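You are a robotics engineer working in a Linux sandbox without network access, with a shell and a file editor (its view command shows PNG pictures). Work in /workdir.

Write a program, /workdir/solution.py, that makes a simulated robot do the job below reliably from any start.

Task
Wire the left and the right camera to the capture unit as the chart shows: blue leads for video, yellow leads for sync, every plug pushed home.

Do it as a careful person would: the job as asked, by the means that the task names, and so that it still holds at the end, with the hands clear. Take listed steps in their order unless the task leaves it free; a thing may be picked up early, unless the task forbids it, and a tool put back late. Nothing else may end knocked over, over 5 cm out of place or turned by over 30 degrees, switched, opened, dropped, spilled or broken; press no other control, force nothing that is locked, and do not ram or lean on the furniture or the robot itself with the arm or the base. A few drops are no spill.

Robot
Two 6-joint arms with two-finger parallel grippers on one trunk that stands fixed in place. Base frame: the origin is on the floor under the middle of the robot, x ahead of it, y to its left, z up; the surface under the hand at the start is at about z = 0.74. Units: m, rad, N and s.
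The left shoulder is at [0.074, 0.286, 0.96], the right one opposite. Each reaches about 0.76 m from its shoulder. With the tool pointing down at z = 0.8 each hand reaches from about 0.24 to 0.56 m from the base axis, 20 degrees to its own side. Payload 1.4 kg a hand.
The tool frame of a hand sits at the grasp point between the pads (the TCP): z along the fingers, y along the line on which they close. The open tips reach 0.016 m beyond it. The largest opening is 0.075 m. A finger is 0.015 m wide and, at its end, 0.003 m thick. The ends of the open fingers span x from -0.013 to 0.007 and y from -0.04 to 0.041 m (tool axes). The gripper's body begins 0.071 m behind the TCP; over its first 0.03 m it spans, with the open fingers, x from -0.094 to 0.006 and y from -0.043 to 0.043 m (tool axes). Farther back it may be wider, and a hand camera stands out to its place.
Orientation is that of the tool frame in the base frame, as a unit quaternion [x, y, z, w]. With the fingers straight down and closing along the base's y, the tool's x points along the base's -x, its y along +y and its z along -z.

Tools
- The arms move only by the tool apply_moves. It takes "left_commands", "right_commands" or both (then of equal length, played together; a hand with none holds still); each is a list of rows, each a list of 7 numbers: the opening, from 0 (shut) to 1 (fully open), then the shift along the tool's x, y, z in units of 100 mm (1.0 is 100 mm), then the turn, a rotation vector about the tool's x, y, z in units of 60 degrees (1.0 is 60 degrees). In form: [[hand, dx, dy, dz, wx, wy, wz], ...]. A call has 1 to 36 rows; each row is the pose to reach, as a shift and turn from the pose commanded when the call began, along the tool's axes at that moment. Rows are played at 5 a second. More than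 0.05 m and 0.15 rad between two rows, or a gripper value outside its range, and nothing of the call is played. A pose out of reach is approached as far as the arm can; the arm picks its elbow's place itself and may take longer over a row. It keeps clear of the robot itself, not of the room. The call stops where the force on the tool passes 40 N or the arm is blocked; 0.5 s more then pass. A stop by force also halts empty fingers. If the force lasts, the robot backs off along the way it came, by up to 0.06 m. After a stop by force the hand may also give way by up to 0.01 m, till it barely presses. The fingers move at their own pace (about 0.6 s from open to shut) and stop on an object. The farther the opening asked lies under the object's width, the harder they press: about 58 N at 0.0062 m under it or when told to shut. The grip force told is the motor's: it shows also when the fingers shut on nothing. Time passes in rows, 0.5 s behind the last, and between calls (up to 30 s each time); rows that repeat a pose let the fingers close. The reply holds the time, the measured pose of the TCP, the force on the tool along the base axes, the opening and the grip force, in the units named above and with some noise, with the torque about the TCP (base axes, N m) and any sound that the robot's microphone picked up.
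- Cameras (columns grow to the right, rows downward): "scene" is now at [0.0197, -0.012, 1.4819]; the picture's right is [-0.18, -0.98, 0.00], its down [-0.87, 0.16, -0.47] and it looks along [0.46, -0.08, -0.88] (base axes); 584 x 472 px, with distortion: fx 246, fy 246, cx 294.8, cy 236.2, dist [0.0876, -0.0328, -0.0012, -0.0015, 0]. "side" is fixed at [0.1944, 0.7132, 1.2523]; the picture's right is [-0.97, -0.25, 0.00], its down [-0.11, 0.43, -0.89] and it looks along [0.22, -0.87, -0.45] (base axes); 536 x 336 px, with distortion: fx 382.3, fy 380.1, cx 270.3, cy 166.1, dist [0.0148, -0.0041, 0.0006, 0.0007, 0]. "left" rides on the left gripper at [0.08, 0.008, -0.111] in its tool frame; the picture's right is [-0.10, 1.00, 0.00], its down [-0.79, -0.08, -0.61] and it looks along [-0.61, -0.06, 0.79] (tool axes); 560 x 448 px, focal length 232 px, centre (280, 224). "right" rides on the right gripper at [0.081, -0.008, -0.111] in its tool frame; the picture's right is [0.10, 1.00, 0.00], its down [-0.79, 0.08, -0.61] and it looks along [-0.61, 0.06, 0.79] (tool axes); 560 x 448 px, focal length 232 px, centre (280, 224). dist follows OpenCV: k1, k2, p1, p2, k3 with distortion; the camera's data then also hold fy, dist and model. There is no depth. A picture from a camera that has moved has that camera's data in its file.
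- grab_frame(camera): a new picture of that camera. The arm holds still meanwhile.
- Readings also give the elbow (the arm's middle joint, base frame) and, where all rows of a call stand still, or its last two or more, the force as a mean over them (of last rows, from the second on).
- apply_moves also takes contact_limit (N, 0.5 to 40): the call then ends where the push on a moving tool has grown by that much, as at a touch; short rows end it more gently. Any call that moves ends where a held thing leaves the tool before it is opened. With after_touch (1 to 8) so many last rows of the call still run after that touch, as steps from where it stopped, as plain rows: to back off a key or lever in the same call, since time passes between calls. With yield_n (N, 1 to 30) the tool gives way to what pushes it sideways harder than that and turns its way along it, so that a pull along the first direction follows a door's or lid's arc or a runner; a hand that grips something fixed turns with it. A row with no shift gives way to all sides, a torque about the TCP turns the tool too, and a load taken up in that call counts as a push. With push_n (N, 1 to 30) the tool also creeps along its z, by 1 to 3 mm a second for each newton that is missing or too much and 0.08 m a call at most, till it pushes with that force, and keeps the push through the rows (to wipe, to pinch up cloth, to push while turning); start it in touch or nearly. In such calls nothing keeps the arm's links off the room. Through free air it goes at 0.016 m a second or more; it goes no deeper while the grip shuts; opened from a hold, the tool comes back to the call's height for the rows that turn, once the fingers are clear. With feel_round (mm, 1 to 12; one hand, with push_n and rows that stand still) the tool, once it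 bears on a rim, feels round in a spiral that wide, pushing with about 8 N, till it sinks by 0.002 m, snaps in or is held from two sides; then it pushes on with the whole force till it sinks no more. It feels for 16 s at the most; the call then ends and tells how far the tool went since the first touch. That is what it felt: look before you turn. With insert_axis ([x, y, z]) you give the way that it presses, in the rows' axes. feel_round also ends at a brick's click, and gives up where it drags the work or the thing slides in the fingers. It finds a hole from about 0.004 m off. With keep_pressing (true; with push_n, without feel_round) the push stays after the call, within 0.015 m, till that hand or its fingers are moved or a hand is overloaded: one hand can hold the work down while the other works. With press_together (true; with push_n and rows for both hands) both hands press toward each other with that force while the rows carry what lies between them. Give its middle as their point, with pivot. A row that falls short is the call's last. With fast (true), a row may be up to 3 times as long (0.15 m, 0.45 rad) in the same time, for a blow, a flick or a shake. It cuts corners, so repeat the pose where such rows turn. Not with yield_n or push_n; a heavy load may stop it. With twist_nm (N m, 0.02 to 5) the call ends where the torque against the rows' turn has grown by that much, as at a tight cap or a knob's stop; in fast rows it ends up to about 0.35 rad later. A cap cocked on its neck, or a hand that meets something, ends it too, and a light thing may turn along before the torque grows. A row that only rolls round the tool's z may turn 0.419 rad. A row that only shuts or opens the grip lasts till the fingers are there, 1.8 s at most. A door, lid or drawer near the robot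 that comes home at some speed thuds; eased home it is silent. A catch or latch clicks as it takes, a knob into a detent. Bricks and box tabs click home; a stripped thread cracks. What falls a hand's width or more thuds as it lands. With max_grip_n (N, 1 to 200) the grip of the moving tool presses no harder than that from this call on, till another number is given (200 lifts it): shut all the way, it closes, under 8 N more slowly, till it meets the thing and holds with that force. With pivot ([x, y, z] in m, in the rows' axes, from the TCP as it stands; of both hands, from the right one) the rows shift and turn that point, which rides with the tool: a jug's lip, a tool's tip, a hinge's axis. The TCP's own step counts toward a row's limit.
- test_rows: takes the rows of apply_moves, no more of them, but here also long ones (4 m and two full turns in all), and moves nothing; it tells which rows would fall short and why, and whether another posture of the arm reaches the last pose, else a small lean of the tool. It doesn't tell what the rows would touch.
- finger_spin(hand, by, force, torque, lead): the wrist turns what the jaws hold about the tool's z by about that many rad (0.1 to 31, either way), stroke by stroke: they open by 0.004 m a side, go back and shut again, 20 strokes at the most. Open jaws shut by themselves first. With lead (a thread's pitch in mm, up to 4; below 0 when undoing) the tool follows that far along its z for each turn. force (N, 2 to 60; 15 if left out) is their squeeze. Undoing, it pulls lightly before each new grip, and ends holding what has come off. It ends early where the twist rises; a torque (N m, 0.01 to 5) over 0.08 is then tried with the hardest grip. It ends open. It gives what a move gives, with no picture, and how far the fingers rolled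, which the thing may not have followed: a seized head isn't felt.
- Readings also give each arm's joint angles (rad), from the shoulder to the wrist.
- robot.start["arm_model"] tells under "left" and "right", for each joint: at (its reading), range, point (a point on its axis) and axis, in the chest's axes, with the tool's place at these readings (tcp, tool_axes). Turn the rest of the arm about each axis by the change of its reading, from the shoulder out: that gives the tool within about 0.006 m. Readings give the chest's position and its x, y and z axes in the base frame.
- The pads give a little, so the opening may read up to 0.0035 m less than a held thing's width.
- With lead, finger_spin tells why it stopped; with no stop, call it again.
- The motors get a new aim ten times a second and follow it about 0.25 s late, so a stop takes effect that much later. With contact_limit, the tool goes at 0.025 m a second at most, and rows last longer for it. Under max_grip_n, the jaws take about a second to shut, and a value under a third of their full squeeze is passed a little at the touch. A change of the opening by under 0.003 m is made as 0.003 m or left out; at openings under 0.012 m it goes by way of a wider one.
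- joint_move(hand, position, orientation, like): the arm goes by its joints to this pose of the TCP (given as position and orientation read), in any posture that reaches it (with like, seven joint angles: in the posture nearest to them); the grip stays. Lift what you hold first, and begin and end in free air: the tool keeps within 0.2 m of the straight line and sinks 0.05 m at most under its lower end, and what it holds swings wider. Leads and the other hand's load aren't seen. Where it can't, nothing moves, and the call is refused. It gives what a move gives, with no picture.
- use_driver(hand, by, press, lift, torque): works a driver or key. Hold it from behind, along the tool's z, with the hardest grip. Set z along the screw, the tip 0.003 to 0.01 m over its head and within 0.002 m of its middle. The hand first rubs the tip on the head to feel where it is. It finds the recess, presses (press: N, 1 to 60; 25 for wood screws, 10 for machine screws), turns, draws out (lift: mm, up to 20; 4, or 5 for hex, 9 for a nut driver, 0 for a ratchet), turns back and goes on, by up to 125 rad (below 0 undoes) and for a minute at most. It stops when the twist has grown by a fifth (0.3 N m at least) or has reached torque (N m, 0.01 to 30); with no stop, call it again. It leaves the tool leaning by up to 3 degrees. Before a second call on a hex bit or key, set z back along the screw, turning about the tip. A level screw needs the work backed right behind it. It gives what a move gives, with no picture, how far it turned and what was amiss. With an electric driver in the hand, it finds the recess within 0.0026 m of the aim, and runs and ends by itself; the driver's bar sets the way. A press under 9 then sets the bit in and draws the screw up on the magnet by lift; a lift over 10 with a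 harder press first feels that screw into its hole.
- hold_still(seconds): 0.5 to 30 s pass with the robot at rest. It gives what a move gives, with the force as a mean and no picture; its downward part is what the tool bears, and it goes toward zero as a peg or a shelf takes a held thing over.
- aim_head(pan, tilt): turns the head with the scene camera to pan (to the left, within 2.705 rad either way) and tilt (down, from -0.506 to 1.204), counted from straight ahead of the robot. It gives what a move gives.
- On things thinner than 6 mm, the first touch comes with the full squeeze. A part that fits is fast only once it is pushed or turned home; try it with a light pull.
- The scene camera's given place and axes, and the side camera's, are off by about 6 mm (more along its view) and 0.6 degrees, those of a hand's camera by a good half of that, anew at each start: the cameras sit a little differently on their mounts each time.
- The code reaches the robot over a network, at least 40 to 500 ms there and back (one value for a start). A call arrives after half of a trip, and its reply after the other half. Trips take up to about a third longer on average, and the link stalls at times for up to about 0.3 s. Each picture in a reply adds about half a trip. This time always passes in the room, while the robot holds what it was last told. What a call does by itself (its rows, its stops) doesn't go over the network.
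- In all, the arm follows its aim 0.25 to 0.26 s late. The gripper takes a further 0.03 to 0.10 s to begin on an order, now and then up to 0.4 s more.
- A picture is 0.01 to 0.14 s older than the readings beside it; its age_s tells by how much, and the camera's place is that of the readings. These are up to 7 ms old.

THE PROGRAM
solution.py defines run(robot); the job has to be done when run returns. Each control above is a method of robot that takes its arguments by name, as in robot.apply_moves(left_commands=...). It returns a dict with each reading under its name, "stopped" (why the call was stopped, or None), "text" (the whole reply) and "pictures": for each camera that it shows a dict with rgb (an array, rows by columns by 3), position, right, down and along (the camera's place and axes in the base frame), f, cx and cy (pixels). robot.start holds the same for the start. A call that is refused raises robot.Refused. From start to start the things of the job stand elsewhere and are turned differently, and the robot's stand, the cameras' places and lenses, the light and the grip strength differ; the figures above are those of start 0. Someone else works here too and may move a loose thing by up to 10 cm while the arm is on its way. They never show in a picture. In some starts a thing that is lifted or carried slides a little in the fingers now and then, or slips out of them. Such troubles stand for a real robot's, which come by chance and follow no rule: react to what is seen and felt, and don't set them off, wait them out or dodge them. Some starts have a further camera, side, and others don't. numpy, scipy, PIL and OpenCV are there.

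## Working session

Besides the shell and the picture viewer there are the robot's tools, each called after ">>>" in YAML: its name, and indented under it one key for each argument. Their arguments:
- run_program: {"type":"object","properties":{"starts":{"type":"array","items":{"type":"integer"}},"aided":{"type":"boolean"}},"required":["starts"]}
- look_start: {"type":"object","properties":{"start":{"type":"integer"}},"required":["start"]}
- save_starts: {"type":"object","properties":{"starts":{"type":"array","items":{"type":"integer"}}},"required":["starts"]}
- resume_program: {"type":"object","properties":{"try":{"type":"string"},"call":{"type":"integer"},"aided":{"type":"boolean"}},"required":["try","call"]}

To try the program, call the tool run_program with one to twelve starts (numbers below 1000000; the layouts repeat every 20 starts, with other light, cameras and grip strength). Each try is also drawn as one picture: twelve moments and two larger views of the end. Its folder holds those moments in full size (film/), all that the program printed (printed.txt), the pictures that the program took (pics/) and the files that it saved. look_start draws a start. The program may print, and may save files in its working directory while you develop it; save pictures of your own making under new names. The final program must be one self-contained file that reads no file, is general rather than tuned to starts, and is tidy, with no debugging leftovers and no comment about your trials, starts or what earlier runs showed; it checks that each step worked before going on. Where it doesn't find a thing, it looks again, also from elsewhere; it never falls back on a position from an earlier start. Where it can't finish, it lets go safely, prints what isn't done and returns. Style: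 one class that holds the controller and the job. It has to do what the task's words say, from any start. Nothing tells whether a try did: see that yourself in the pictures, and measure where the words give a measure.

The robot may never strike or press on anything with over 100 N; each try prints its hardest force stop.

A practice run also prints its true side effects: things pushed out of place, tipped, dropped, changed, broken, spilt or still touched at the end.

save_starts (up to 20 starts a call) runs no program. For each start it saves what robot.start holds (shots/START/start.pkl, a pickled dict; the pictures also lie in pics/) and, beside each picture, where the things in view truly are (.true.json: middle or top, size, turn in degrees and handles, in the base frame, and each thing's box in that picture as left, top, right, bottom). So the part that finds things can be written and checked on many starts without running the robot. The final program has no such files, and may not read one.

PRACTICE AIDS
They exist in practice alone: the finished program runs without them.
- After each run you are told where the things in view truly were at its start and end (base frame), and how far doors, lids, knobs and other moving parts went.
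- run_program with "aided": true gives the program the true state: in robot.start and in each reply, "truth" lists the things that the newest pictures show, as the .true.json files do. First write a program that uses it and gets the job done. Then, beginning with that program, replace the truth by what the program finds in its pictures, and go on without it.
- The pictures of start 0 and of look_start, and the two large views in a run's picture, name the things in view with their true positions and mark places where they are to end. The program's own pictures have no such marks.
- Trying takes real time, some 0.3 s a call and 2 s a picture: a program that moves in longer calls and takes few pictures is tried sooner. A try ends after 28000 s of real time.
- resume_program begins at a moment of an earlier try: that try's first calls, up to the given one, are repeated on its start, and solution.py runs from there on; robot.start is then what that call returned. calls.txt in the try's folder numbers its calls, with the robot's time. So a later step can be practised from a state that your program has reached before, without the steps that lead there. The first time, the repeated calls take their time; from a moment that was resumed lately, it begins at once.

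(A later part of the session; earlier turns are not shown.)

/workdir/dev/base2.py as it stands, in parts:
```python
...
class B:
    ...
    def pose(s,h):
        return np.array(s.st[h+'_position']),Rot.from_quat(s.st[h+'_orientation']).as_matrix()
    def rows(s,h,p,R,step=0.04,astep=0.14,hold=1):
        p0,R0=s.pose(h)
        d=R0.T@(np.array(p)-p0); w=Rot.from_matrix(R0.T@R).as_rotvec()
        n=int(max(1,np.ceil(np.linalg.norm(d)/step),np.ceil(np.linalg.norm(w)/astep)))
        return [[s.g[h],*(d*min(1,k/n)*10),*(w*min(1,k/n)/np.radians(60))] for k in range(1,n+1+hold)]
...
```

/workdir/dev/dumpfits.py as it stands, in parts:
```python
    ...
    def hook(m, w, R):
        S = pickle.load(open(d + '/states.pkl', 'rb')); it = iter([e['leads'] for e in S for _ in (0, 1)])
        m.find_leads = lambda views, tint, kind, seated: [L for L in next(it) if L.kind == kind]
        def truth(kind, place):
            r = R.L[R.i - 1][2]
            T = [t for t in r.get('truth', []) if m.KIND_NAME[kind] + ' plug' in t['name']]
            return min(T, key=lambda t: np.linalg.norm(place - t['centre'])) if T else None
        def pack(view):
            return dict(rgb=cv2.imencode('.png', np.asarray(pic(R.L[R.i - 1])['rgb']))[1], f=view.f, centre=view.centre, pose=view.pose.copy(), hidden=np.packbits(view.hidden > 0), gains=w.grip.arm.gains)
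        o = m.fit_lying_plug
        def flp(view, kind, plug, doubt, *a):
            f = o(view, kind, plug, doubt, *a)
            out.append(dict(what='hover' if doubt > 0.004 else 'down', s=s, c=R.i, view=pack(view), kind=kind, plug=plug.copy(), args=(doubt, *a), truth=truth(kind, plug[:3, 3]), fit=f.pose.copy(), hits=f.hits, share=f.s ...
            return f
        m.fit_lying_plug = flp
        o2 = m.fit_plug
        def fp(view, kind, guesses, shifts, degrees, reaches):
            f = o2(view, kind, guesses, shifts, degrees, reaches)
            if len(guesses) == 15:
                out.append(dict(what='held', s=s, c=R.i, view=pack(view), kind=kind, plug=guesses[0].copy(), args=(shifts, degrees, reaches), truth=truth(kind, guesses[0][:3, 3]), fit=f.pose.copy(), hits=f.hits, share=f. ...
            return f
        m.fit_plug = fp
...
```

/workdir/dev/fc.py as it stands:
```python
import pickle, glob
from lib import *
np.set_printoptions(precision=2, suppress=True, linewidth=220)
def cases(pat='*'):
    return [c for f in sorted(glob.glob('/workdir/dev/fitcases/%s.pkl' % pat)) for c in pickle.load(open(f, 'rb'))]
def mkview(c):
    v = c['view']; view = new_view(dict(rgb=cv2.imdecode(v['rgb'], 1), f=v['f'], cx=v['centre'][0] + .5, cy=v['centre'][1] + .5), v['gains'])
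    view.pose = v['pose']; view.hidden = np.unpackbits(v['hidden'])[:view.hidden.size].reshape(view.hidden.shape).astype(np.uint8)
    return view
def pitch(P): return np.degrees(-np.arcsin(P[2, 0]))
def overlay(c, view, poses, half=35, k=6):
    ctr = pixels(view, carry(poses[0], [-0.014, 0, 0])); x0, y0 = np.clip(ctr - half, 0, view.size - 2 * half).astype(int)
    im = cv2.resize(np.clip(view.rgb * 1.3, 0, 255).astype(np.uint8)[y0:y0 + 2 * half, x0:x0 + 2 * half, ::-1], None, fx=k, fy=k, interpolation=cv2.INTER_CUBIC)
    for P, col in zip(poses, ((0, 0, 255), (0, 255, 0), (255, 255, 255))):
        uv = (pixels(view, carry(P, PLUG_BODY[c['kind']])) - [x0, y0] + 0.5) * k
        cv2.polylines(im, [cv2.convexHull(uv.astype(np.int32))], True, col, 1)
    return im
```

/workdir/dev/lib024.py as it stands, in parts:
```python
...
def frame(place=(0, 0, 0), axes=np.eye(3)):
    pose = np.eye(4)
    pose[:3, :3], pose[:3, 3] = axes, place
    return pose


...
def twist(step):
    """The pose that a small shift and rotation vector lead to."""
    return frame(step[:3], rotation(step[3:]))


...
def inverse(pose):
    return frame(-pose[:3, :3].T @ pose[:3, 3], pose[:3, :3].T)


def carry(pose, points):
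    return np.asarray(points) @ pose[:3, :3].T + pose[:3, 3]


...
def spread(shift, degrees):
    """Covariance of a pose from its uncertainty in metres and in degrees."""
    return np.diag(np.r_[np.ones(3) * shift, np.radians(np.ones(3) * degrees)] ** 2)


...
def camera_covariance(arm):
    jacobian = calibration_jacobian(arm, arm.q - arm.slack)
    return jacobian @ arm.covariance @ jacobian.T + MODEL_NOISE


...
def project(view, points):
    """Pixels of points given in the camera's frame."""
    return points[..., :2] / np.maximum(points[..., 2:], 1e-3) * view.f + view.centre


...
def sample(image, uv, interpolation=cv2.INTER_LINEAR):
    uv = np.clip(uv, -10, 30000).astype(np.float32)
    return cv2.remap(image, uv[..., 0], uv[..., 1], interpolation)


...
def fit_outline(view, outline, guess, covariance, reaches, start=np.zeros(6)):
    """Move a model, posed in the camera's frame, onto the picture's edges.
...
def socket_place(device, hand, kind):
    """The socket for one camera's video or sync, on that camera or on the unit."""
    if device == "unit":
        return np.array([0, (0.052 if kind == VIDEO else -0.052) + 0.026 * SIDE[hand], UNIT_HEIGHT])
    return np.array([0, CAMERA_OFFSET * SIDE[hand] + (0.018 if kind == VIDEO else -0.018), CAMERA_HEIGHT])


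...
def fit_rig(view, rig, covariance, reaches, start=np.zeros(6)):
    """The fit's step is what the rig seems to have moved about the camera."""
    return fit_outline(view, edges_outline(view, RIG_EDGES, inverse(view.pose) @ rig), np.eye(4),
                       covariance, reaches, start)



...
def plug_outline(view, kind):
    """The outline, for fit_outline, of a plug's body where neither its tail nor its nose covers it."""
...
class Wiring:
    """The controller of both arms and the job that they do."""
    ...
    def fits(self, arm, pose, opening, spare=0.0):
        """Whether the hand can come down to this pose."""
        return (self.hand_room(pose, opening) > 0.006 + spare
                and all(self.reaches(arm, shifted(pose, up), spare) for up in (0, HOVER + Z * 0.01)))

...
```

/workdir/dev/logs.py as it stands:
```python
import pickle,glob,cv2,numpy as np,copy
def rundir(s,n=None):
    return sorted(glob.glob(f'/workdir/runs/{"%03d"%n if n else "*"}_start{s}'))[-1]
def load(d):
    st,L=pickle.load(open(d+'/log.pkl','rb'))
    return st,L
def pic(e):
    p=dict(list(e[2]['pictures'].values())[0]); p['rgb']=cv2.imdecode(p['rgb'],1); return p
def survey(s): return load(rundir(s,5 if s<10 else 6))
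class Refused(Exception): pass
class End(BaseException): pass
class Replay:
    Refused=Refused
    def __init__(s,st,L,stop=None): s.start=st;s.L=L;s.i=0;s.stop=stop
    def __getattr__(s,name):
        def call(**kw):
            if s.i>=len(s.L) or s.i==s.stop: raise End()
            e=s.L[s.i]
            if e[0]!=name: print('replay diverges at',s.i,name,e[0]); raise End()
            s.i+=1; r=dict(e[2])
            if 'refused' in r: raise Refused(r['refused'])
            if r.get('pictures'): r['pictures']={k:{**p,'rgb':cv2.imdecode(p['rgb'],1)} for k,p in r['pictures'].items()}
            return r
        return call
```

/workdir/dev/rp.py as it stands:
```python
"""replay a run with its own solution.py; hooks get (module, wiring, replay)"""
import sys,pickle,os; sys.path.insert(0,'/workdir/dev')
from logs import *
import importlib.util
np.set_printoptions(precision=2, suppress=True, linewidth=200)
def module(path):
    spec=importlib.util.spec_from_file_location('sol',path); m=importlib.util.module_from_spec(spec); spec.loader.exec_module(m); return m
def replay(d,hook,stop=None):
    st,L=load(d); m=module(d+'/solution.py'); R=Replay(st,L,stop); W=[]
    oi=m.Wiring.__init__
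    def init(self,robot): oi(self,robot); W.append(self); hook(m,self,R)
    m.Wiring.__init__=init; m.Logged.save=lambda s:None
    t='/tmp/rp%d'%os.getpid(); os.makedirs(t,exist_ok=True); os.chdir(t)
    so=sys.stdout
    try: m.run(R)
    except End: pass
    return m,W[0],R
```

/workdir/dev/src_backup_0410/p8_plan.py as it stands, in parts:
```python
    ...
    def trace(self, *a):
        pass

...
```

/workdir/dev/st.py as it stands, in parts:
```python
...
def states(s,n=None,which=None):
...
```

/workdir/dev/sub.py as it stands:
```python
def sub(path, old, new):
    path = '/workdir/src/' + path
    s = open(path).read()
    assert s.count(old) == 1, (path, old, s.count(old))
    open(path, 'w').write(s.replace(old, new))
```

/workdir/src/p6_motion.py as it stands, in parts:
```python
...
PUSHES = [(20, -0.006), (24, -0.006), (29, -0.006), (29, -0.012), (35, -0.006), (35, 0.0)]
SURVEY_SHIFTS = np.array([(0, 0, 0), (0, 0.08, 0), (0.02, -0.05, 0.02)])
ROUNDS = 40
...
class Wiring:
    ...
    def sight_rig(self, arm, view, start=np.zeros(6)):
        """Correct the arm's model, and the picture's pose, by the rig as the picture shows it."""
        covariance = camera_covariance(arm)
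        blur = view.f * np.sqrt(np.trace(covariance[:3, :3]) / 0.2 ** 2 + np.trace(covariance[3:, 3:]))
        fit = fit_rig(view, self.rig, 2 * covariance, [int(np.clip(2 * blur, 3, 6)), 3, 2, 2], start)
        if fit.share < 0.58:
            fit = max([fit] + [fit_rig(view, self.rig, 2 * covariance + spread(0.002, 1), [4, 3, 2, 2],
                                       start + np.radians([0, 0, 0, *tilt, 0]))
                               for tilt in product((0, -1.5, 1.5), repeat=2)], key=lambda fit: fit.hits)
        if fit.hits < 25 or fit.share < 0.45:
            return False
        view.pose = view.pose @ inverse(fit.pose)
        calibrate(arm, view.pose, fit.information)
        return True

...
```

View /workdir/view/a.png

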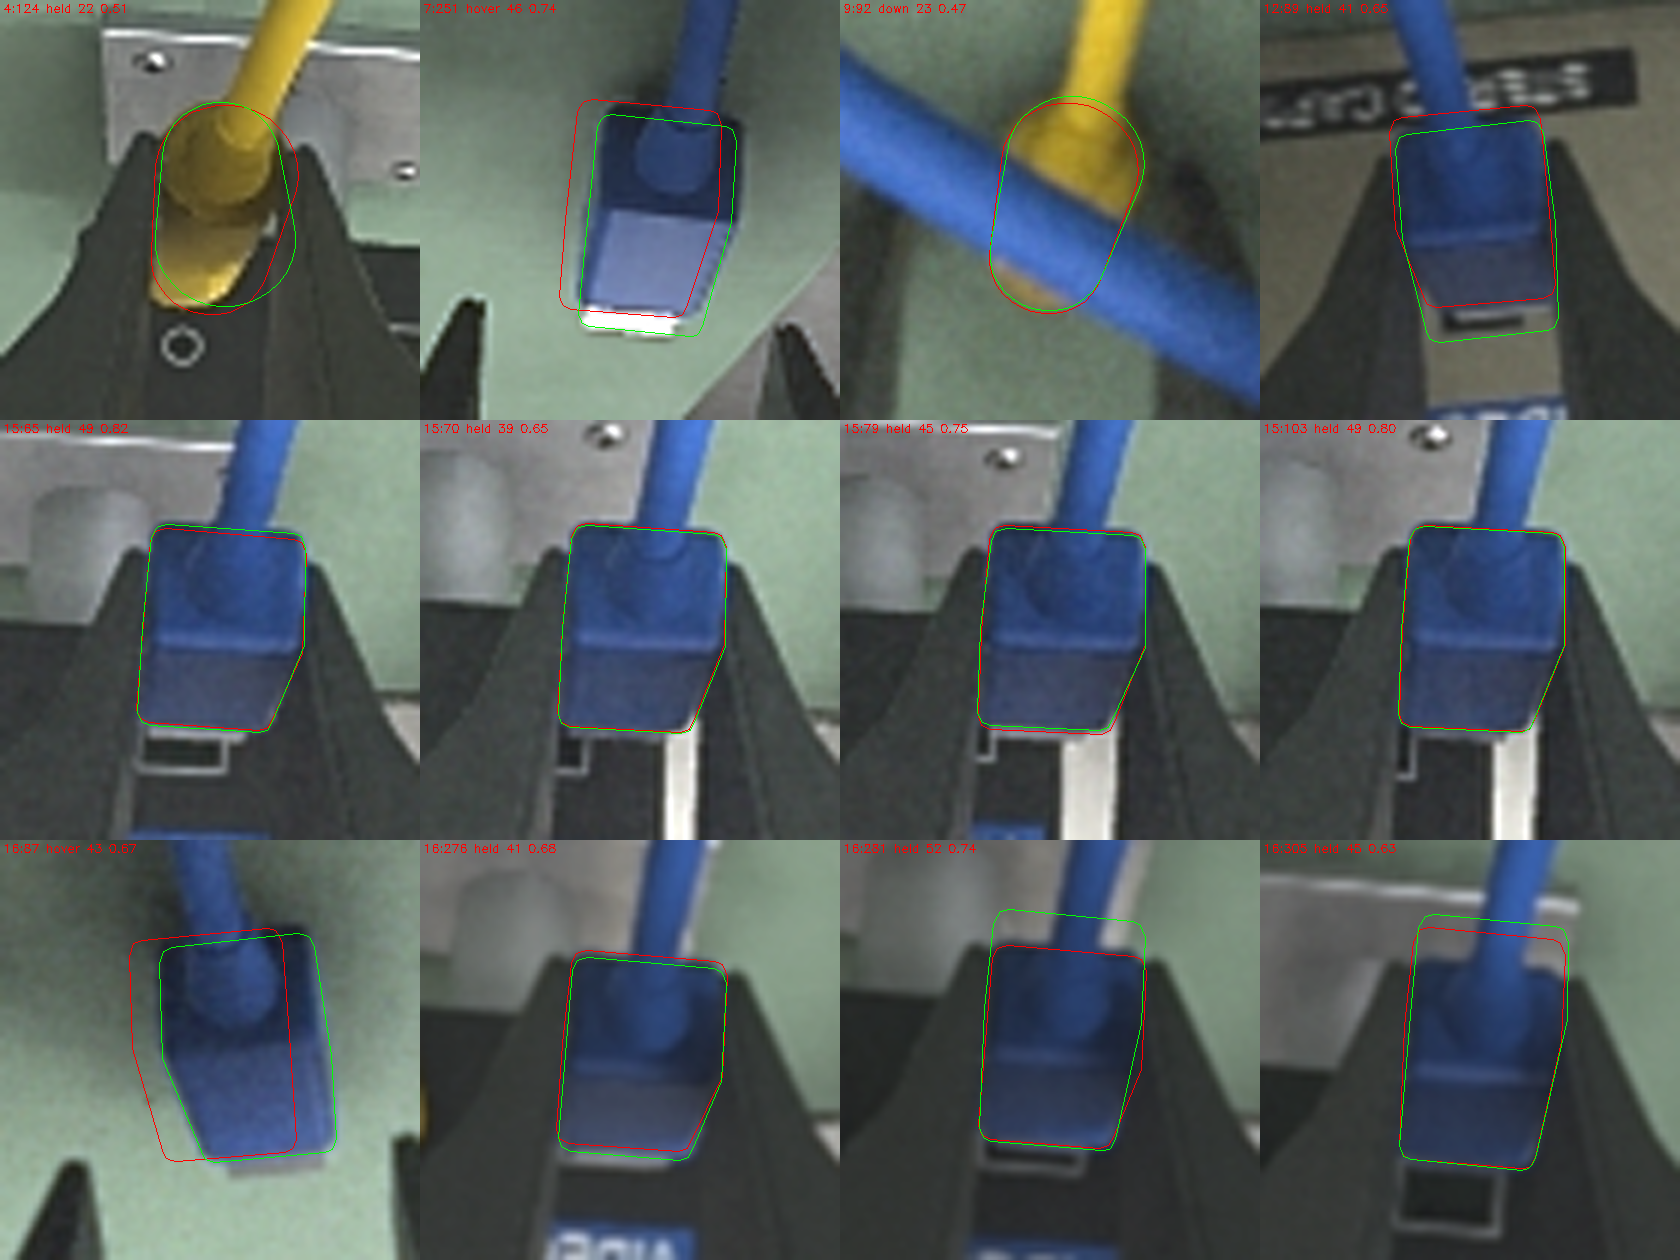

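```bash
cd /workdir/dev; sed -n '/^59 hover/,/SETBACK/p' ../runs/024_start15/trace.txt | cut -c1-130 | head -24; cat > dumprig.py <<'EOF'
"""dumprig.py RUN starts -> fitcases/rig_RUN_START.pkl : every sight_rig call"""
from rp import *
n = int(sys.argv[1]); os.makedirs('/workdir/dev/rigcases', exist_ok=True)
for s in map(int, sys.argv[2].split(',')):
    d = rundir(s, n); out = []
    def hook(m, w, R):
        S = pickle.load(open(d + '/states.pkl', 'rb')); it = iter([e['leads'] for e in S for _ in (0, 1)])
        m.find_leads = lambda views, tint, kind, seated: [L for L in next(it) if L.kind == kind]
        o = m.Wiring.sight_rig; of = m.fit_rig; fits = []
        def fr(*a):
            fits.append(of(*a)); return fits[-1]
        m.fit_rig = fr
        def sr(self, arm, view, start=np.zeros(6)):
            c = dict(s=s, c=R.i, hand=arm.hand, rig=self.rig.copy(), cov=m.camera_covariance(arm), start=start, holding=arm.opening == 0, socket=getattr(self.grip, 'socket', None),
                     view=dict(rgb=cv2.imencode('.png', np.asarray(pic(R.L[R.i - 1])['rgb']))[1], f=view.f, centre=view.centre, pose=view.pose.copy(), hidden=np.packbits(view.hidden > 0), gains=arm.gains))
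            fits.clear(); ok = o(self, arm, view, start); f = max(fits, key=lambda f: f.hits)
            c.update(ok=ok, after=view.pose.copy(), hits=f.hits, share=f.share, n=len(fits), first=(fits[0].hits, fits[0].share), step=f.step)
            if c['holding']: out.append(c)
            return ok
        m.Wiring.sight_rig = sr
    m, w, R = replay(d, hook)
    pickle.dump(out, open('/workdir/dev/rigcases/%03d_%02d.pkl' % (n, s), 'wb')); print(s, len(out), R.i, len(R.L))
EOF
(OMP_NUM_THREADS=1 timeout 560 python dumprig.py 24 4,7,9,11,14,18 | grep -v -i "Setback\|seated" &  OMP_NUM_THREADS=1 timeout 560 python dumprig.py 24 15,6,10,12,16 | grep -v -i "Setback\|seated"; wait)
cat > t28.py <<'EOF'
from fc import *
C = [c for f in sorted(glob.glob('rigcases/*.pkl')) for c in pickle.load(open(f, 'rb'))]
print(len(C), np.percentile([c['share'] for c in C], [1, 5, 25, 50, 75]))
for c in C:
    if c['share'] < 0.62 or c['n'] > 1: print(c['s'], c['c'], c['hand'], c['socket'], c['ok'], c['n'], c['first'][0], round(c['first'][1], 2), c['hits'], round(c['share'], 2), c['step'] * 1000)
EOF
python t28.py
```

```text
59 hover 60 0.9836 [  1.8  -2.1   1.4   0.   17.1 -59.6]
60 touch 0.003 [-1.   0.6  3.   3.4 10.5 14.7] [-5.2  2.3  6.8]
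61 down 54 0.9153 [ 3.1  0.2 -1.  15.4  7.7 -3.4] [-0.1 -0.9  2.9]
62 shut 0.0149
65 held 49 0.8167 [  0.8   0.1   0.3 -14.6 -46.   -4.3] [  0.9   0.1  -0.8 -14.6 -22.6  -4.2] [7.5]
66 feel 0.008 [1.] [-4.9  0.   0.5]
67 face [0.7]
70 held 39 0.65 [ 0.1  0.1  0.1 -6.   4.8  1.6] [  0.2   0.1  -0.5 -20.7 -17.8  -2.7] [6.9]
71 stroke [0.  0.5] [-0.2 -0.9 -1.7 -3.7 11.6  0.7]
72 push 8 [-0.1 -1.  -6.5 -1.3 31.9 -0.9] False
75 held 42 0.6885 [  0.   -0.1   0.2 -12.8 -11.5  -0.2] [  0.3   0.   -0.3 -33.5 -29.2  -2.9] [6.5]
76 stroke [0.  0.5] [-0.  -1.1 -1.5 -5.1 10.1 -5.1]
77 push 8 [-0.1 -1.1 -6.8 -3.9 26.  -5.2] False
79 held 45 0.75 [   0.8   -0.1    1.8   -1.2 -175.5   -9.1] [  1.2  -0.1  -1.1 -35.5  -4.9 -12.3] [8.2]
80 feel 0.008 [0.8] [-5.   0.   0.9]
81 face [0.8]
84 held 38 0.6129 [  0.    0.4   0.5  14.4 -31.2  21.7] [  0.4   0.3  -0.3 -21.4 -35.8   9.9] [6.5]
85 stroke [0.  0.5] [-0.2 -1.6 -2.9 -2.7 16.2 -2.7]
86 push 8 [-0.2 -1.6 -7.2 -1.8 36.6 -2.8] False
89 held 41 0.6833 [ 0.   0.  -0.1  0.2 16.3 -3.2] [  0.4   0.3  -0.4 -21.2 -19.5   6.6] [7.1]
90 stroke [0.  2.3] [-0.2 -1.1 -0.1 -0.6 11.7 -3.4]
91 push 8 [-0.  -0.6 -4.5 -0.7 30.5 -2.8] False
94 held 41 0.6833 [ 0.  -0.1 -0.1 -2.1 -2.3 -3.1] [  0.5   0.2  -0.5 -23.3 -21.9   3.5] [7.1]
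95 stroke [ 0.  -1.3] [-0.  -1.  -3.6 -3.9 11.1 -2.5]
15 43 421 421
6 36 640 640
10 24 305 305
12 31 450 450
16 28 382 382
4 47 572 572
7 26 337 337
9 30 408 408
11 27 417 417
14 29 320 320
18 24 280 280
345 [0.59 0.63 0.76 0.83 0.92]
6 616 right ('unit', 'right', 1) True 1 148 0.59 148 0.59 [ 0.14  0.58  0.46 -5.67 -4.11  3.78]
6 619 right ('unit', 'right', 1) True 1 153 0.59 153 0.59 [-0.11 -0.06 -0.05  1.02 -3.65 -2.31]
9 271 left ('unit', 'left', 0) True 10 145 0.55 207 0.81 [ 1.68 -0.24  1.46 -1.78 10.24  1.79]
10 253 left ('unit', 'left', 1) True 10 135 0.58 176 0.74 [ 2.27 -0.31  0.48 -3.1   7.57  1.37]
11 285 right ('unit', 'right', 1) True 1 151 0.59 151 0.59 [-0.95  0.74  0.84 -4.81 -9.71  0.08]
11 340 left ('camera', 'left', 0) True 10 47 0.43 94 0.78 [ 1.74  0.37  0.25 -4.75  7.79 -2.57]
11 393 left ('unit', 'left', 0) True 10 117 0.5 161 0.75 [ 2.52  0.14  2.82 -1.56 13.23  1.48]
14 67 right ('unit', 'right', 1) True 10 70 0.29 225 0.94 [-1.49  1.26  1.86 -6.15 -9.45  1.82]
14 269 right ('unit', 'right', 0) True 10 130 0.56 163 0.69 [-2.57 -0.37  1.3  -2.06 -5.47 -0.8 ]
15 65 right ('camera', 'right', 0) True 1 111 0.6 111 0.6 [  5.05   0.8   -0.03   0.85  -5.45 -12.69]
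15 67 right ('camera', 'right', 0) True 1 93 0.58 93 0.58 [2.86 0.07 0.84 4.77 2.24 2.17]
15 75 right ('camera', 'right', 0) True 1 110 0.62 110 0.62 [ 0.32  0.41 -0.22  1.41  0.49  0.02]
15 79 right ('camera', 'right', 0) True 1 119 0.58 119 0.58 [ 0.29  0.54  0.37 -0.61 -1.7   0.26]
15 81 right ('camera', 'right', 0) True 1 111 0.62 111 0.62 [-0.37 -0.5   0.03 -0.45  0.06 -0.94]
15 98 right ('camera', 'right', 0) True 1 122 0.6 122 0.6 [ 0.18  0.43  0.35 -1.19 -1.41 -1.61]
15 100 right ('camera', 'right', 0) True 1 103 0.61 103 0.61 [-0.14 -0.38 -0.25  0.62  0.43 -0.37]
15 169 right ('unit', 'left', 1) True 10 95 0.35 261 0.95 [-0.94 -5.88 -0.31 -4.62 -3.86 -8.58]
15 201 right ('camera', 'right', 0) True 10 118 0.57 217 0.95 [-10.62  -0.86  -0.69  -5.8   -0.73  -2.78]
15 339 right ('camera', 'right', 1) True 10 59 0.49 98 0.8 [-9.72 -0.85 -2.22 -6.26 -2.28 -1.27]
15 402 right ('unit', 'right', 1) True 10 137 0.53 186 0.77 [-2.74 -0.96  0.09 -5.24 -9.78  0.53]
16 244 right ('unit', 'right', 1) True 1 146 0.59 146 0.59 [ 0.39  0.82  1.34 -2.98 -2.18 -0.41]
18 182 right ('unit', 'right', 1) True 1 159 0.6 159 0.6 [ 0.73  0.13  1.2  -2.5  -2.47 -0.34]
```

```bash
cd /workdir/dev; cat > t29.py <<'EOF'
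from fc import *
import time
C = [c for f in sorted(glob.glob('rigcases/*.pkl')) for c in pickle.load(open(f, 'rb'))]
t0 = time.time(); rows = []
for c in C:
    view = mkview(c); cov = c['cov']
    blur = view.f * np.sqrt(np.trace(cov[:3, :3]) / 0.2 ** 2 + np.trace(cov[3:, 3:]))
    first = fit_rig(view, c['rig'], 2 * cov, [int(np.clip(2 * blur, 3, 6)), 3, 2, 2])
    fits = [fit_rig(view, c['rig'], 2 * cov + spread(0.002, 1), [4, 3, 2, 2], np.radians([0, 0, 0, *tilt, 0])) for tilt in product((0, -1.5, 1.5), repeat=2)]
    fits += [fit_rig(view, c['rig'], 2 * cov + spread(0.002, 1), [4, 3, 2, 2], np.r_[x, y, 0, 0, 0, 0]) for x, y in ((0.008, 0), (-0.008, 0), (0, 0.008), (0, -0.008))]
    best9 = max(fits[:9], key=lambda f: f.hits); best = max(fits, key=lambda f: f.hits)
    sock = carry(inverse(view.pose) @ c['rig'], socket_place(*c['socket']))
    d = lambda a, b: (view.pose[:3, :3] @ (carry(a.pose, sock) - carry(b.pose, sock))) * 1000
    rows.append((c['s'], c['c'], c['socket'], first.hits, round(first.share, 2), best9.hits, round(best9.share, 2), d(best9, first), best.hits, d(best, best9)))
print(time.time() - t0)
for r in rows:
    if r[5] > 1.08 * r[3] or np.abs(r[7][1:]).max() > 0.8 or r[8] > 1.05 * r[5]: print(*r)
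EOF
python t29.py
```

```text
37.46588325500488
6 231 ('camera', 'right', 1) 94 0.72 116 0.92 [-0.04  2.88 -0.2 ] 116 [0. 0. 0.]
6 616 ('unit', 'right', 1) 148 0.59 184 0.74 [ 0.1  -1.88 -0.06] 184 [0. 0. 0.]
6 619 ('unit', 'right', 1) 153 0.59 193 0.75 [ 0.04 -1.7  -0.03] 193 [0. 0. 0.]
7 318 ('unit', 'left', 1) 146 0.64 172 0.73 [ 0.8   0.29 -0.24] 172 [0. 0. 0.]
9 271 ('unit', 'left', 0) 145 0.55 207 0.81 [ 0.07  4.18 -0.04] 208 [0. 0. 0.]
10 251 ('unit', 'left', 1) 167 0.65 201 0.76 [-1.23 -0.63  0.27] 203 [-0.  0. -0.]
10 253 ('unit', 'left', 1) 135 0.58 176 0.74 [-0.14  4.54 -0.  ] 176 [0. 0. 0.]
11 285 ('unit', 'right', 1) 151 0.59 194 0.79 [ 0.34 -0.63 -0.07] 194 [0. 0. 0.]
11 340 ('camera', 'left', 0) 47 0.43 94 0.78 [ 0.04  4.1  -0.05] 94 [0. 0. 0.]
11 393 ('unit', 'left', 0) 117 0.5 161 0.75 [ 1.    6.26 -0.32] 162 [ 0.  0. -0.]
14 35 ('camera', 'right', 1) 140 0.99 102 0.64 [-1.69 -0.44  0.55] 140 [ 1.38  0.39 -0.47]
14 67 ('unit', 'right', 1) 70 0.29 225 0.94 [ 1.61 -0.17  1.7 ] 225 [0. 0. 0.]
14 237 ('camera', 'right', 0) 131 0.63 139 0.67 [ 1.88  3.51 -0.6 ] 170 [-1.15  0.26  0.34]
14 267 ('unit', 'right', 0) 179 0.7 196 0.76 [-0.96  0.2   0.24] 196 [0. 0. 0.]
14 269 ('unit', 'right', 0) 130 0.56 163 0.69 [ 0.58 -3.93 -0.2 ] 163 [0. 0. 0.]
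15 65 ('camera', 'right', 0) 111 0.6 199 0.97 [ 0.56 -9.53  0.2 ] 199 [0. 0. 0.]
15 67 ('camera', 'right', 0) 93 0.58 159 0.94 [  0.18 -11.15   0.1 ] 159 [0. 0. 0.]
15 70 ('camera', 'right', 0) 109 0.63 192 0.98 [ -0.11 -11.44   0.18] 193 [ 0.01 -0.01 -0.  ]
15 75 ('camera', 'right', 0) 110 0.62 191 0.99 [  0.18 -11.44   0.09] 191 [0. 0. 0.]
15 79 ('camera', 'right', 0) 119 0.58 214 0.98 [  0.15 -11.35   0.14] 214 [0. 0. 0.]
15 81 ('camera', 'right', 0) 111 0.62 200 0.98 [  0.11 -11.64   0.13] 200 [0. 0. 0.]
15 84 ('camera', 'right', 0) 115 0.63 192 0.98 [ -0.14 -11.57   0.18] 192 [0. 0. 0.]
15 89 ('camera', 'right', 0) 109 0.64 184 0.99 [ -0.13 -11.51   0.18] 185 [0. 0. 0.]
15 94 ('camera', 'right', 0) 108 0.64 191 0.98 [ -0.1  -11.45   0.18] 191 [0. 0. 0.]
15 98 ('camera', 'right', 0) 122 0.6 210 0.98 [ -0.14 -11.48   0.25] 210 [0. 0. 0.]
15 100 ('camera', 'right', 0) 103 0.61 184 0.96 [ -0.14 -11.83   0.22] 186 [ 0.05 -0.02 -0.02]
15 103 ('camera', 'right', 0) 112 0.62 197 0.98 [ -0.15 -11.49   0.17] 197 [0. 0. 0.]
15 108 ('camera', 'right', 0) 116 0.63 198 0.98 [ -0.03 -11.52   0.14] 198 [0. 0. 0.]
15 113 ('camera', 'right', 0) 115 0.64 191 0.97 [ -0.09 -11.6    0.18] 191 [0. 0. 0.]
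15 169 ('unit', 'left', 1) 95 0.35 261 0.95 [ 0.   -0.28 -3.34] 261 [0. 0. 0.]
15 201 ('camera', 'right', 0) 118 0.57 217 0.95 [ -0.06 -11.1    0.26] 217 [0. 0. 0.]
15 337 ('camera', 'right', 1) 103 0.63 144 0.88 [ -0.8  -10.51   0.34] 144 [0. 0. 0.]
15 339 ('camera', 'right', 1) 59 0.49 98 0.8 [ -0.48 -10.88   0.51] 100 [ 0.31 -0.08 -0.19]
15 402 ('unit', 'right', 1) 137 0.53 186 0.77 [-0.16 -5.21  0.12] 186 [0. 0. 0.]
16 244 ('unit', 'right', 1) 146 0.59 206 0.87 [-0.18 -3.28  0.03] 206 [0. 0. 0.]
16 247 ('unit', 'right', 1) 175 0.69 212 0.86 [ 0.17 -0.29 -0.02] 213 [0.   0.01 0.  ]
18 182 ('unit', 'right', 1) 159 0.6 212 0.85 [ 0.01 -3.84 -0.05] 213 [-0. -0.  0.]
```

```bash
cd /workdir/dev; python - <<'EOF'
from sub import sub
sub('p6_motion.py', '''        if fit.share < 0.58:
            fit = max([fit] + [fit_rig(view, self.rig, 2 * covariance + spread(0.002, 1), [4, 3, 2, 2],
                                       start + np.radians([0, 0, 0, *tilt, 0]))
                               for tilt in product((0, -1.5, 1.5), repeat=2)], key=lambda fit: fit.hits)
''', '''        if fit.share < 0.9:
            fit = max([fit] + [fit_rig(view, self.rig, 2 * covariance + spread(0.002, 1), [4, 3, 2, 2], start + nudge)
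                               for nudge in NUDGES], key=lambda fit: fit.hits)
''')
sub('p6_motion.py', "SURVEY_SHIFTS =", '''# Shifts and tilts of a camera from which the rig is sought anew when it fits a picture badly.
NUDGES = [np.r_[0, 0, 0, tilt, 0] for tilt in product((0, -0.026, 0.026), repeat=2)] + [
    sign * 0.008 * way for sign in (1, -1) for way in np.eye(6)[:2]]
SURVEY_SHIFTS =''')
EOF
cat > t30.py <<'EOF'
from fc import *
def contrast(view, kind, pose):
    points, normals, channel = plug_outline(view, kind)(pose)
    uv = project(view, carry(pose, points))
    ch = view.channels[kind * view.size[1]:(kind + 1) * view.size[1]]
    d = sample(ch, (uv + 1.5 * normals)[None])[0] - sample(ch, (uv - 1.5 * normals)[None])[0]
    return d
out = []
for c in cases():
    if c['what'] != 'held' or c['truth'] is None: continue
    view = mkview(c); shifts, degrees, reaches = c['args']; t = 90 - c['truth']['tilt']
    cov = np.diag(np.r_[shifts, np.radians(degrees)] ** 2)
    G = [c['plug'] @ twist([-0.012, 0, up, 0, p, 0]) @ frame(X * 0.012) for up, p in product((0, -0.004, 0.004), (0, -0.2, 0.2, -0.45, 0.45))]
    F = [fit_outline(view, plug_outline(view, c['kind']), inverse(view.pose) @ g, cov, reaches) for g in G]
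    out.append(dict(s=c['s'], c=c['c'], kind=c['kind'], true=t, guess=pitch(c['plug']), F=[dict(hits=f.hits, share=f.share, pitch=pitch(view.pose @ f.pose), d=contrast(view, c['kind'], f.pose), pose=view.pose @ f.pose) for f in F]))
pickle.dump(out, open('/tmp/held.pkl', 'wb'))
EOF
python t30.py; cat > t31.py <<'EOF'
import pickle, numpy as np
H = pickle.load(open('/tmp/held.pkl', 'rb'))
rules = {'first': lambda f, i: -i, 'now': lambda f, i: f['hits'] * f['share'] * (1.4 if i == 0 else 1),
 'share1.15': lambda f, i: f['share'] * (1.15 if i == 0 else 1),
 'share1.3': lambda f, i: f['share'] * (1.3 if i == 0 else 1)}
for cap in (10, 20, 40):
    for b in (1.0, 1.1, 1.25):
        rules['mean%d_%.2f' % (cap, b)] = lambda f, i, cap=cap, b=b: np.clip(f['d'], 0, cap).mean() * (b if i == 0 else 1)
        rules['meansh%d_%.2f' % (cap, b)] = lambda f, i, cap=cap, b=b: f['share'] * np.clip(f['d'], 0, cap).mean() * (b if i == 0 else 1)
        rules['sum%d_%.2f' % (cap, b)] = lambda f, i, cap=cap, b=b: f['share'] * np.clip(f['d'], 0, cap).sum() * (b if i == 0 else 1)
good = [h for h in H if abs(h['true'] - h['guess']) < 6]; bad = [h for h in H if abs(h['true'] - h['guess']) >= 6]
print(len(good), len(bad))
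for name, r in rules.items():
    e = lambda S: np.array([abs(max(enumerate(h['F']), key=lambda q: r(q[1], q[0]))[1]['pitch'] - h['true']) for h in S])
    a, b = e(good), e(bad)
    print('%-16s good: >4: %2d >8: %2d mean %.2f | bad: >4: %2d >8: %2d' % (name, (a > 4).sum(), (a > 8).sum(), a.mean(), (b > 4).sum(), (b > 8).sum()))
EOF
python t31.py
```

```text
215 27
first            good: >4:  5 >8:  3 mean 1.12 | bad: >4: 24 >8: 24
now              good: >4: 12 >8: 10 mean 1.75 | bad: >4: 19 >8: 19
share1.15        good: >4: 47 >8: 46 mean 5.21 | bad: >4: 12 >8: 12
share1.3         good: >4: 16 >8: 14 mean 2.24 | bad: >4: 15 >8: 15
mean10_1.00      good: >4: 19 >8: 16 mean 2.53 | bad: >4:  9 >8:  7
meansh10_1.00    good: >4: 57 >8: 54 mean 6.20 | bad: >4:  8 >8:  8
sum10_1.00       good: >4: 28 >8: 22 mean 3.16 | bad: >4: 14 >8: 14
mean10_1.10      good: >4:  7 >8:  6 mean 1.43 | bad: >4: 11 >8:  9
meansh10_1.10    good: >4: 38 >8: 38 mean 4.58 | bad: >4:  8 >8:  8
sum10_1.10       good: >4: 15 >8: 13 mean 2.25 | bad: >4: 18 >8: 18
mean10_1.25      good: >4:  4 >8:  2 mean 1.08 | bad: >4: 23 >8: 23
meansh10_1.25    good: >4: 16 >8: 15 mean 2.34 | bad: >4:  9 >8:  9
sum10_1.25       good: >4: 10 >8:  9 mean 1.91 | bad: >4: 21 >8: 21
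mean20_1.00      good: >4: 45 >8: 41 mean 5.12 | bad: >4: 12 >8: 11
meansh20_1.00    good: >4: 67 >8: 64 mean 7.25 | bad: >4: 11 >8: 11
sum20_1.00       good: >4: 18 >8: 13 mean 2.48 | bad: >4: 12 >8: 12
mean20_1.10      good: >4: 15 >8: 13 mean 2.09 | bad: >4: 14 >8: 13
meansh20_1.10    good: >4: 47 >8: 46 mean 5.45 | bad: >4: 11 >8: 11
sum20_1.10       good: >4: 13 >8: 10 mean 1.97 | bad: >4: 16 >8: 16
mean20_1.25      good: >4:  9 >8:  7 mean 1.43 | bad: >4: 23 >8: 23
meansh20_1.25    good: >4: 27 >8: 26 mean 3.44 | bad: >4: 12 >8: 12
sum20_1.25       good: >4: 12 >8:  9 mean 1.87 | bad: >4: 21 >8: 21
mean40_1.00      good: >4: 120 >8: 112 mean 13.06 | bad: >4: 19 >8: 19
meansh40_1.00    good: >4: 86 >8: 82 mean 9.15 | bad: >4: 17 >8: 17
sum40_1.00       good: >4: 16 >8: 11 mean 2.34 | bad: >4: 15 >8: 15
mean40_1.10      good: >4: 55 >8: 53 mean 6.25 | bad: >4: 19 >8: 19
meansh40_1.10    good: >4: 71 >8: 70 mean 7.91 | bad: >4: 17 >8: 17
sum40_1.10       good: >4: 13 >8: 10 mean 2.00 | bad: >4: 17 >8: 17
mean40_1.25      good: >4: 17 >8: 16 mean 2.32 | bad: >4: 24 >8: 24
meansh40_1.25    good: >4: 45 >8: 43 mean 5.18 | bad: >4: 17 >8: 17
sum40_1.25       good: >4: 12 >8:  9 mean 1.87 | bad: >4: 20 >8: 20
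```

```bash
cd /workdir/dev; cat > t32.py <<'EOF'
import pickle, numpy as np
H = pickle.load(open('/tmp/held.pkl', 'rb'))
m = lambda f: np.clip(f['d'], 0, 10).mean()
for h in H:
    F = h['F']; b = max(F, key=m); right = [f for f in F if abs(f['pitch'] - h['true']) < 4]
    if abs(F[0]['pitch'] - h['true']) > 4 or (m(b) > 1.08 * m(F[0]) and abs(b['pitch'] - h['true']) > 4):
        r = max(right, key=m) if right else None
        s = lambda f: 'p%3.0f %2d %.2f m%.1f' % (f['pitch'], f['hits'], f['share'], m(f)) if f else '-'
        print(h['s'], h['c'], h['kind'], 'true', h['true'], 'guess %.0f' % h['guess'], '| first', s(F[0]), '| best', s(b), '| right', s(r))
EOF
python t32.py
```

```text
4 124 1 true -1 guess 1 | first p  0 18 0.38 m6.5 | best p 38 22 0.51 m7.8 | right p  0 18 0.38 m6.5
4 347 1 true 12 guess 0 | first p  0 17 0.35 m7.0 | best p 12 16 0.46 m7.5 | right p 12 16 0.46 m7.5
4 370 1 true 1 guess 0 | first p -9 24 0.51 m8.5 | best p -9 24 0.51 m8.5 | right p -2 20 0.51 m8.2
4 375 1 true 10 guess 0 | first p -3 27 0.53 m8.0 | best p  2 23 0.50 m8.9 | right p  7 23 0.62 m8.8
4 380 1 true 13 guess 0 | first p -0 26 0.51 m8.3 | best p 12 23 0.64 m9.2 | right p 12 23 0.64 m9.2
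4 384 1 true 14 guess 0 | first p -0 27 0.53 m8.4 | best p 11 27 0.71 m9.3 | right p 11 27 0.71 m9.3
4 389 1 true 14 guess -0 | first p -2 26 0.49 m8.1 | best p 12 22 0.61 m9.1 | right p 12 22 0.61 m9.1
4 394 1 true 15 guess -0 | first p  1 28 0.54 m8.2 | best p 13 25 0.68 m9.4 | right p 13 25 0.68 m9.4
4 399 1 true 14 guess 0 | first p  2 24 0.47 m8.2 | best p  8 20 0.44 m9.4 | right p 12 24 0.62 m9.3
4 403 1 true 13 guess 0 | first p -1 30 0.58 m8.2 | best p  3 28 0.62 m9.1 | right p 11 27 0.71 m8.8
4 408 1 true 14 guess 0 | first p -1 28 0.54 m8.2 | best p 11 24 0.65 m9.3 | right p 11 24 0.65 m9.3
4 413 1 true 15 guess -0 | first p -1 30 0.58 m8.1 | best p 10 23 0.61 m9.4 | right p 13 23 0.62 m9.2
4 418 1 true 15 guess -0 | first p -0 27 0.51 m8.1 | best p 12 24 0.63 m9.2 | right p 12 24 0.63 m9.2
4 468 1 true 13 guess 0 | first p -8 21 0.38 m7.9 | best p 13 21 0.68 m8.5 | right p 13 21 0.68 m8.5
4 496 1 true 6 guess 1 | first p -2 28 0.60 m8.6 | best p -2 28 0.60 m8.6 | right p  9 12 0.44 m7.9
4 507 1 true 3 guess 0 | first p  1 20 0.59 m7.5 | best p 13 22 0.73 m8.3 | right p  1 22 0.63 m7.5
6 294 1 true 15 guess 1 | first p -2 17 0.31 m8.2 | best p  6 13 0.30 m9.2 | right p 15 21 0.62 m9.0
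6 425 1 true 13 guess 1 | first p -2 18 0.37 m9.2 | best p -2 18 0.37 m9.2 | right p 11 23 0.62 m8.4
6 430 1 true 24 guess -0 | first p -0 25 0.41 m7.9 | best p -4 26 0.41 m8.9 | right p 23 12 0.31 m8.6
6 493 1 true 23 guess 1 | first p-13 33 0.53 m7.9 | best p  7 16 0.35 m8.6 | right p 19 10 0.33 m8.3
6 521 1 true 20 guess 1 | first p  6 16 0.35 m6.9 | best p 17  8 0.22 m7.8 | right p 17  8 0.22 m7.8
6 614 1 true 17 guess 1 | first p -8 22 0.37 m8.4 | best p 17 23 0.70 m9.9 | right p 17 23 0.70 m9.9
6 619 1 true 1 guess 0 | first p -1 18 0.55 m7.1 | best p-21 28 0.47 m8.2 | right p -1 18 0.55 m7.1
6 624 1 true 2 guess -0 | first p -0 21 0.62 m7.9 | best p-22 28 0.47 m8.7 | right p -0 21 0.62 m7.9
7 209 0 true 1 guess 0 | first p -4 43 0.66 m10.0 | best p  1 39 0.65 m10.0 | right p  1 39 0.65 m10.0
12 258 1 true -1 guess 0 | first p-11 12 0.28 m6.5 | best p -3 21 0.57 m9.0 | right p -3 21 0.57 m9.0
12 263 1 true 19 guess 0 | first p  4 12 0.24 m6.3 | best p 19 24 0.75 m10.0 | right p 19 24 0.75 m10.0
12 298 1 true 0 guess 0 | first p -6 20 0.53 m7.0 | best p-15 26 0.51 m8.6 | right p -1 20 0.67 m7.4
14 184 0 true -25 guess 0 | first p-12 41 0.62 m9.7 | best p-25 60 0.86 m9.9 | right p-25 60 0.86 m9.9
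15 211 0 true 10 guess 0 | first p -3 37 0.54 m8.8 | best p 11 38 0.64 m10.0 | right p 11 38 0.64 m10.0
15 215 0 true 13 guess 1 | first p -1 45 0.66 m8.8 | best p 13 46 0.77 m10.0 | right p 13 46 0.77 m10.0
15 220 0 true 15 guess 0 | first p -2 37 0.53 m8.5 | best p 16 42 0.72 m10.0 | right p 16 42 0.72 m10.0
16 305 0 true 9 guess -0 | first p -7 45 0.63 m8.4 | best p  9 37 0.61 m9.9 | right p  9 37 0.61 m9.9
```

```bash
cd /workdir/dev; cat > t33.py <<'EOF'
import pickle, numpy as np, itertools
H = pickle.load(open('/tmp/held.pkl', 'rb'))
good = np.array([abs(h['true'] - h['guess']) < 6 for h in H])
err = np.array([[abs(f['pitch'] - h['true']) for f in h['F']] for h in H])
hits = np.array([[f['hits'] for f in h['F']] for h in H]) + 1e-3; share = np.array([[f['share'] for f in h['F']] for h in H]) + 1e-3
res = []
for cap in (5, 8, 10, 14, 20):
    M = np.array([[np.clip(f['d'], 0, cap).mean() for f in h['F']] for h in H]) + 1e-3
    for a, b, c, bonus in itertools.product((1, 2, 3, 4), (0, 0.5, 1), (0, 0.5, 1), (1.1, 1.2, 1.3, 1.4, 1.6, 1.8, 2.0)):
        S = M ** a * share ** b * hits ** c; S[:, 0] *= bonus
        e = err[np.arange(len(H)), S.argmax(1)]
        res.append((2 * (e[good] > 6).sum() + (e[~good] > 6).sum(), (e[good] > 6).sum(), (e[~good] > 6).sum(), cap, a, b, c, bonus))
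for r in sorted(res)[:25]: print(*r)
EOF
python t33.py
```

```text
14 4 6 5 4 1 0 1.6
14 4 6 8 4 1 0 1.6
14 5 4 5 3 1 0 1.4
14 5 4 5 4 1 0 1.4
15 4 7 5 3 0.5 0 1.3
15 4 7 5 4 0.5 0 1.4
15 5 5 5 2 1 0 1.4
15 5 5 8 2 1 0 1.4
16 4 8 5 2 0.5 0 1.3
16 4 8 5 3 0.5 0 1.4
16 4 8 8 2 0.5 0 1.3
16 4 8 8 3 0.5 0 1.4
16 4 8 8 3 1 0 1.6
16 4 8 8 4 1 0 1.8
16 5 6 5 2 0.5 0 1.2
16 5 6 8 4 0.5 0 1.4
17 4 9 8 4 0.5 0 1.6
17 5 7 5 4 0.5 0 1.3
17 6 5 5 3 1 0.5 1.4
17 6 5 10 4 1 0 1.6
18 4 10 5 3 1 0 1.6
18 4 10 10 2 0.5 0 1.4
18 4 10 10 4 0.5 0 1.8
18 5 8 8 1 0.5 0 1.2
18 5 8 10 2 0.5 0 1.3
```

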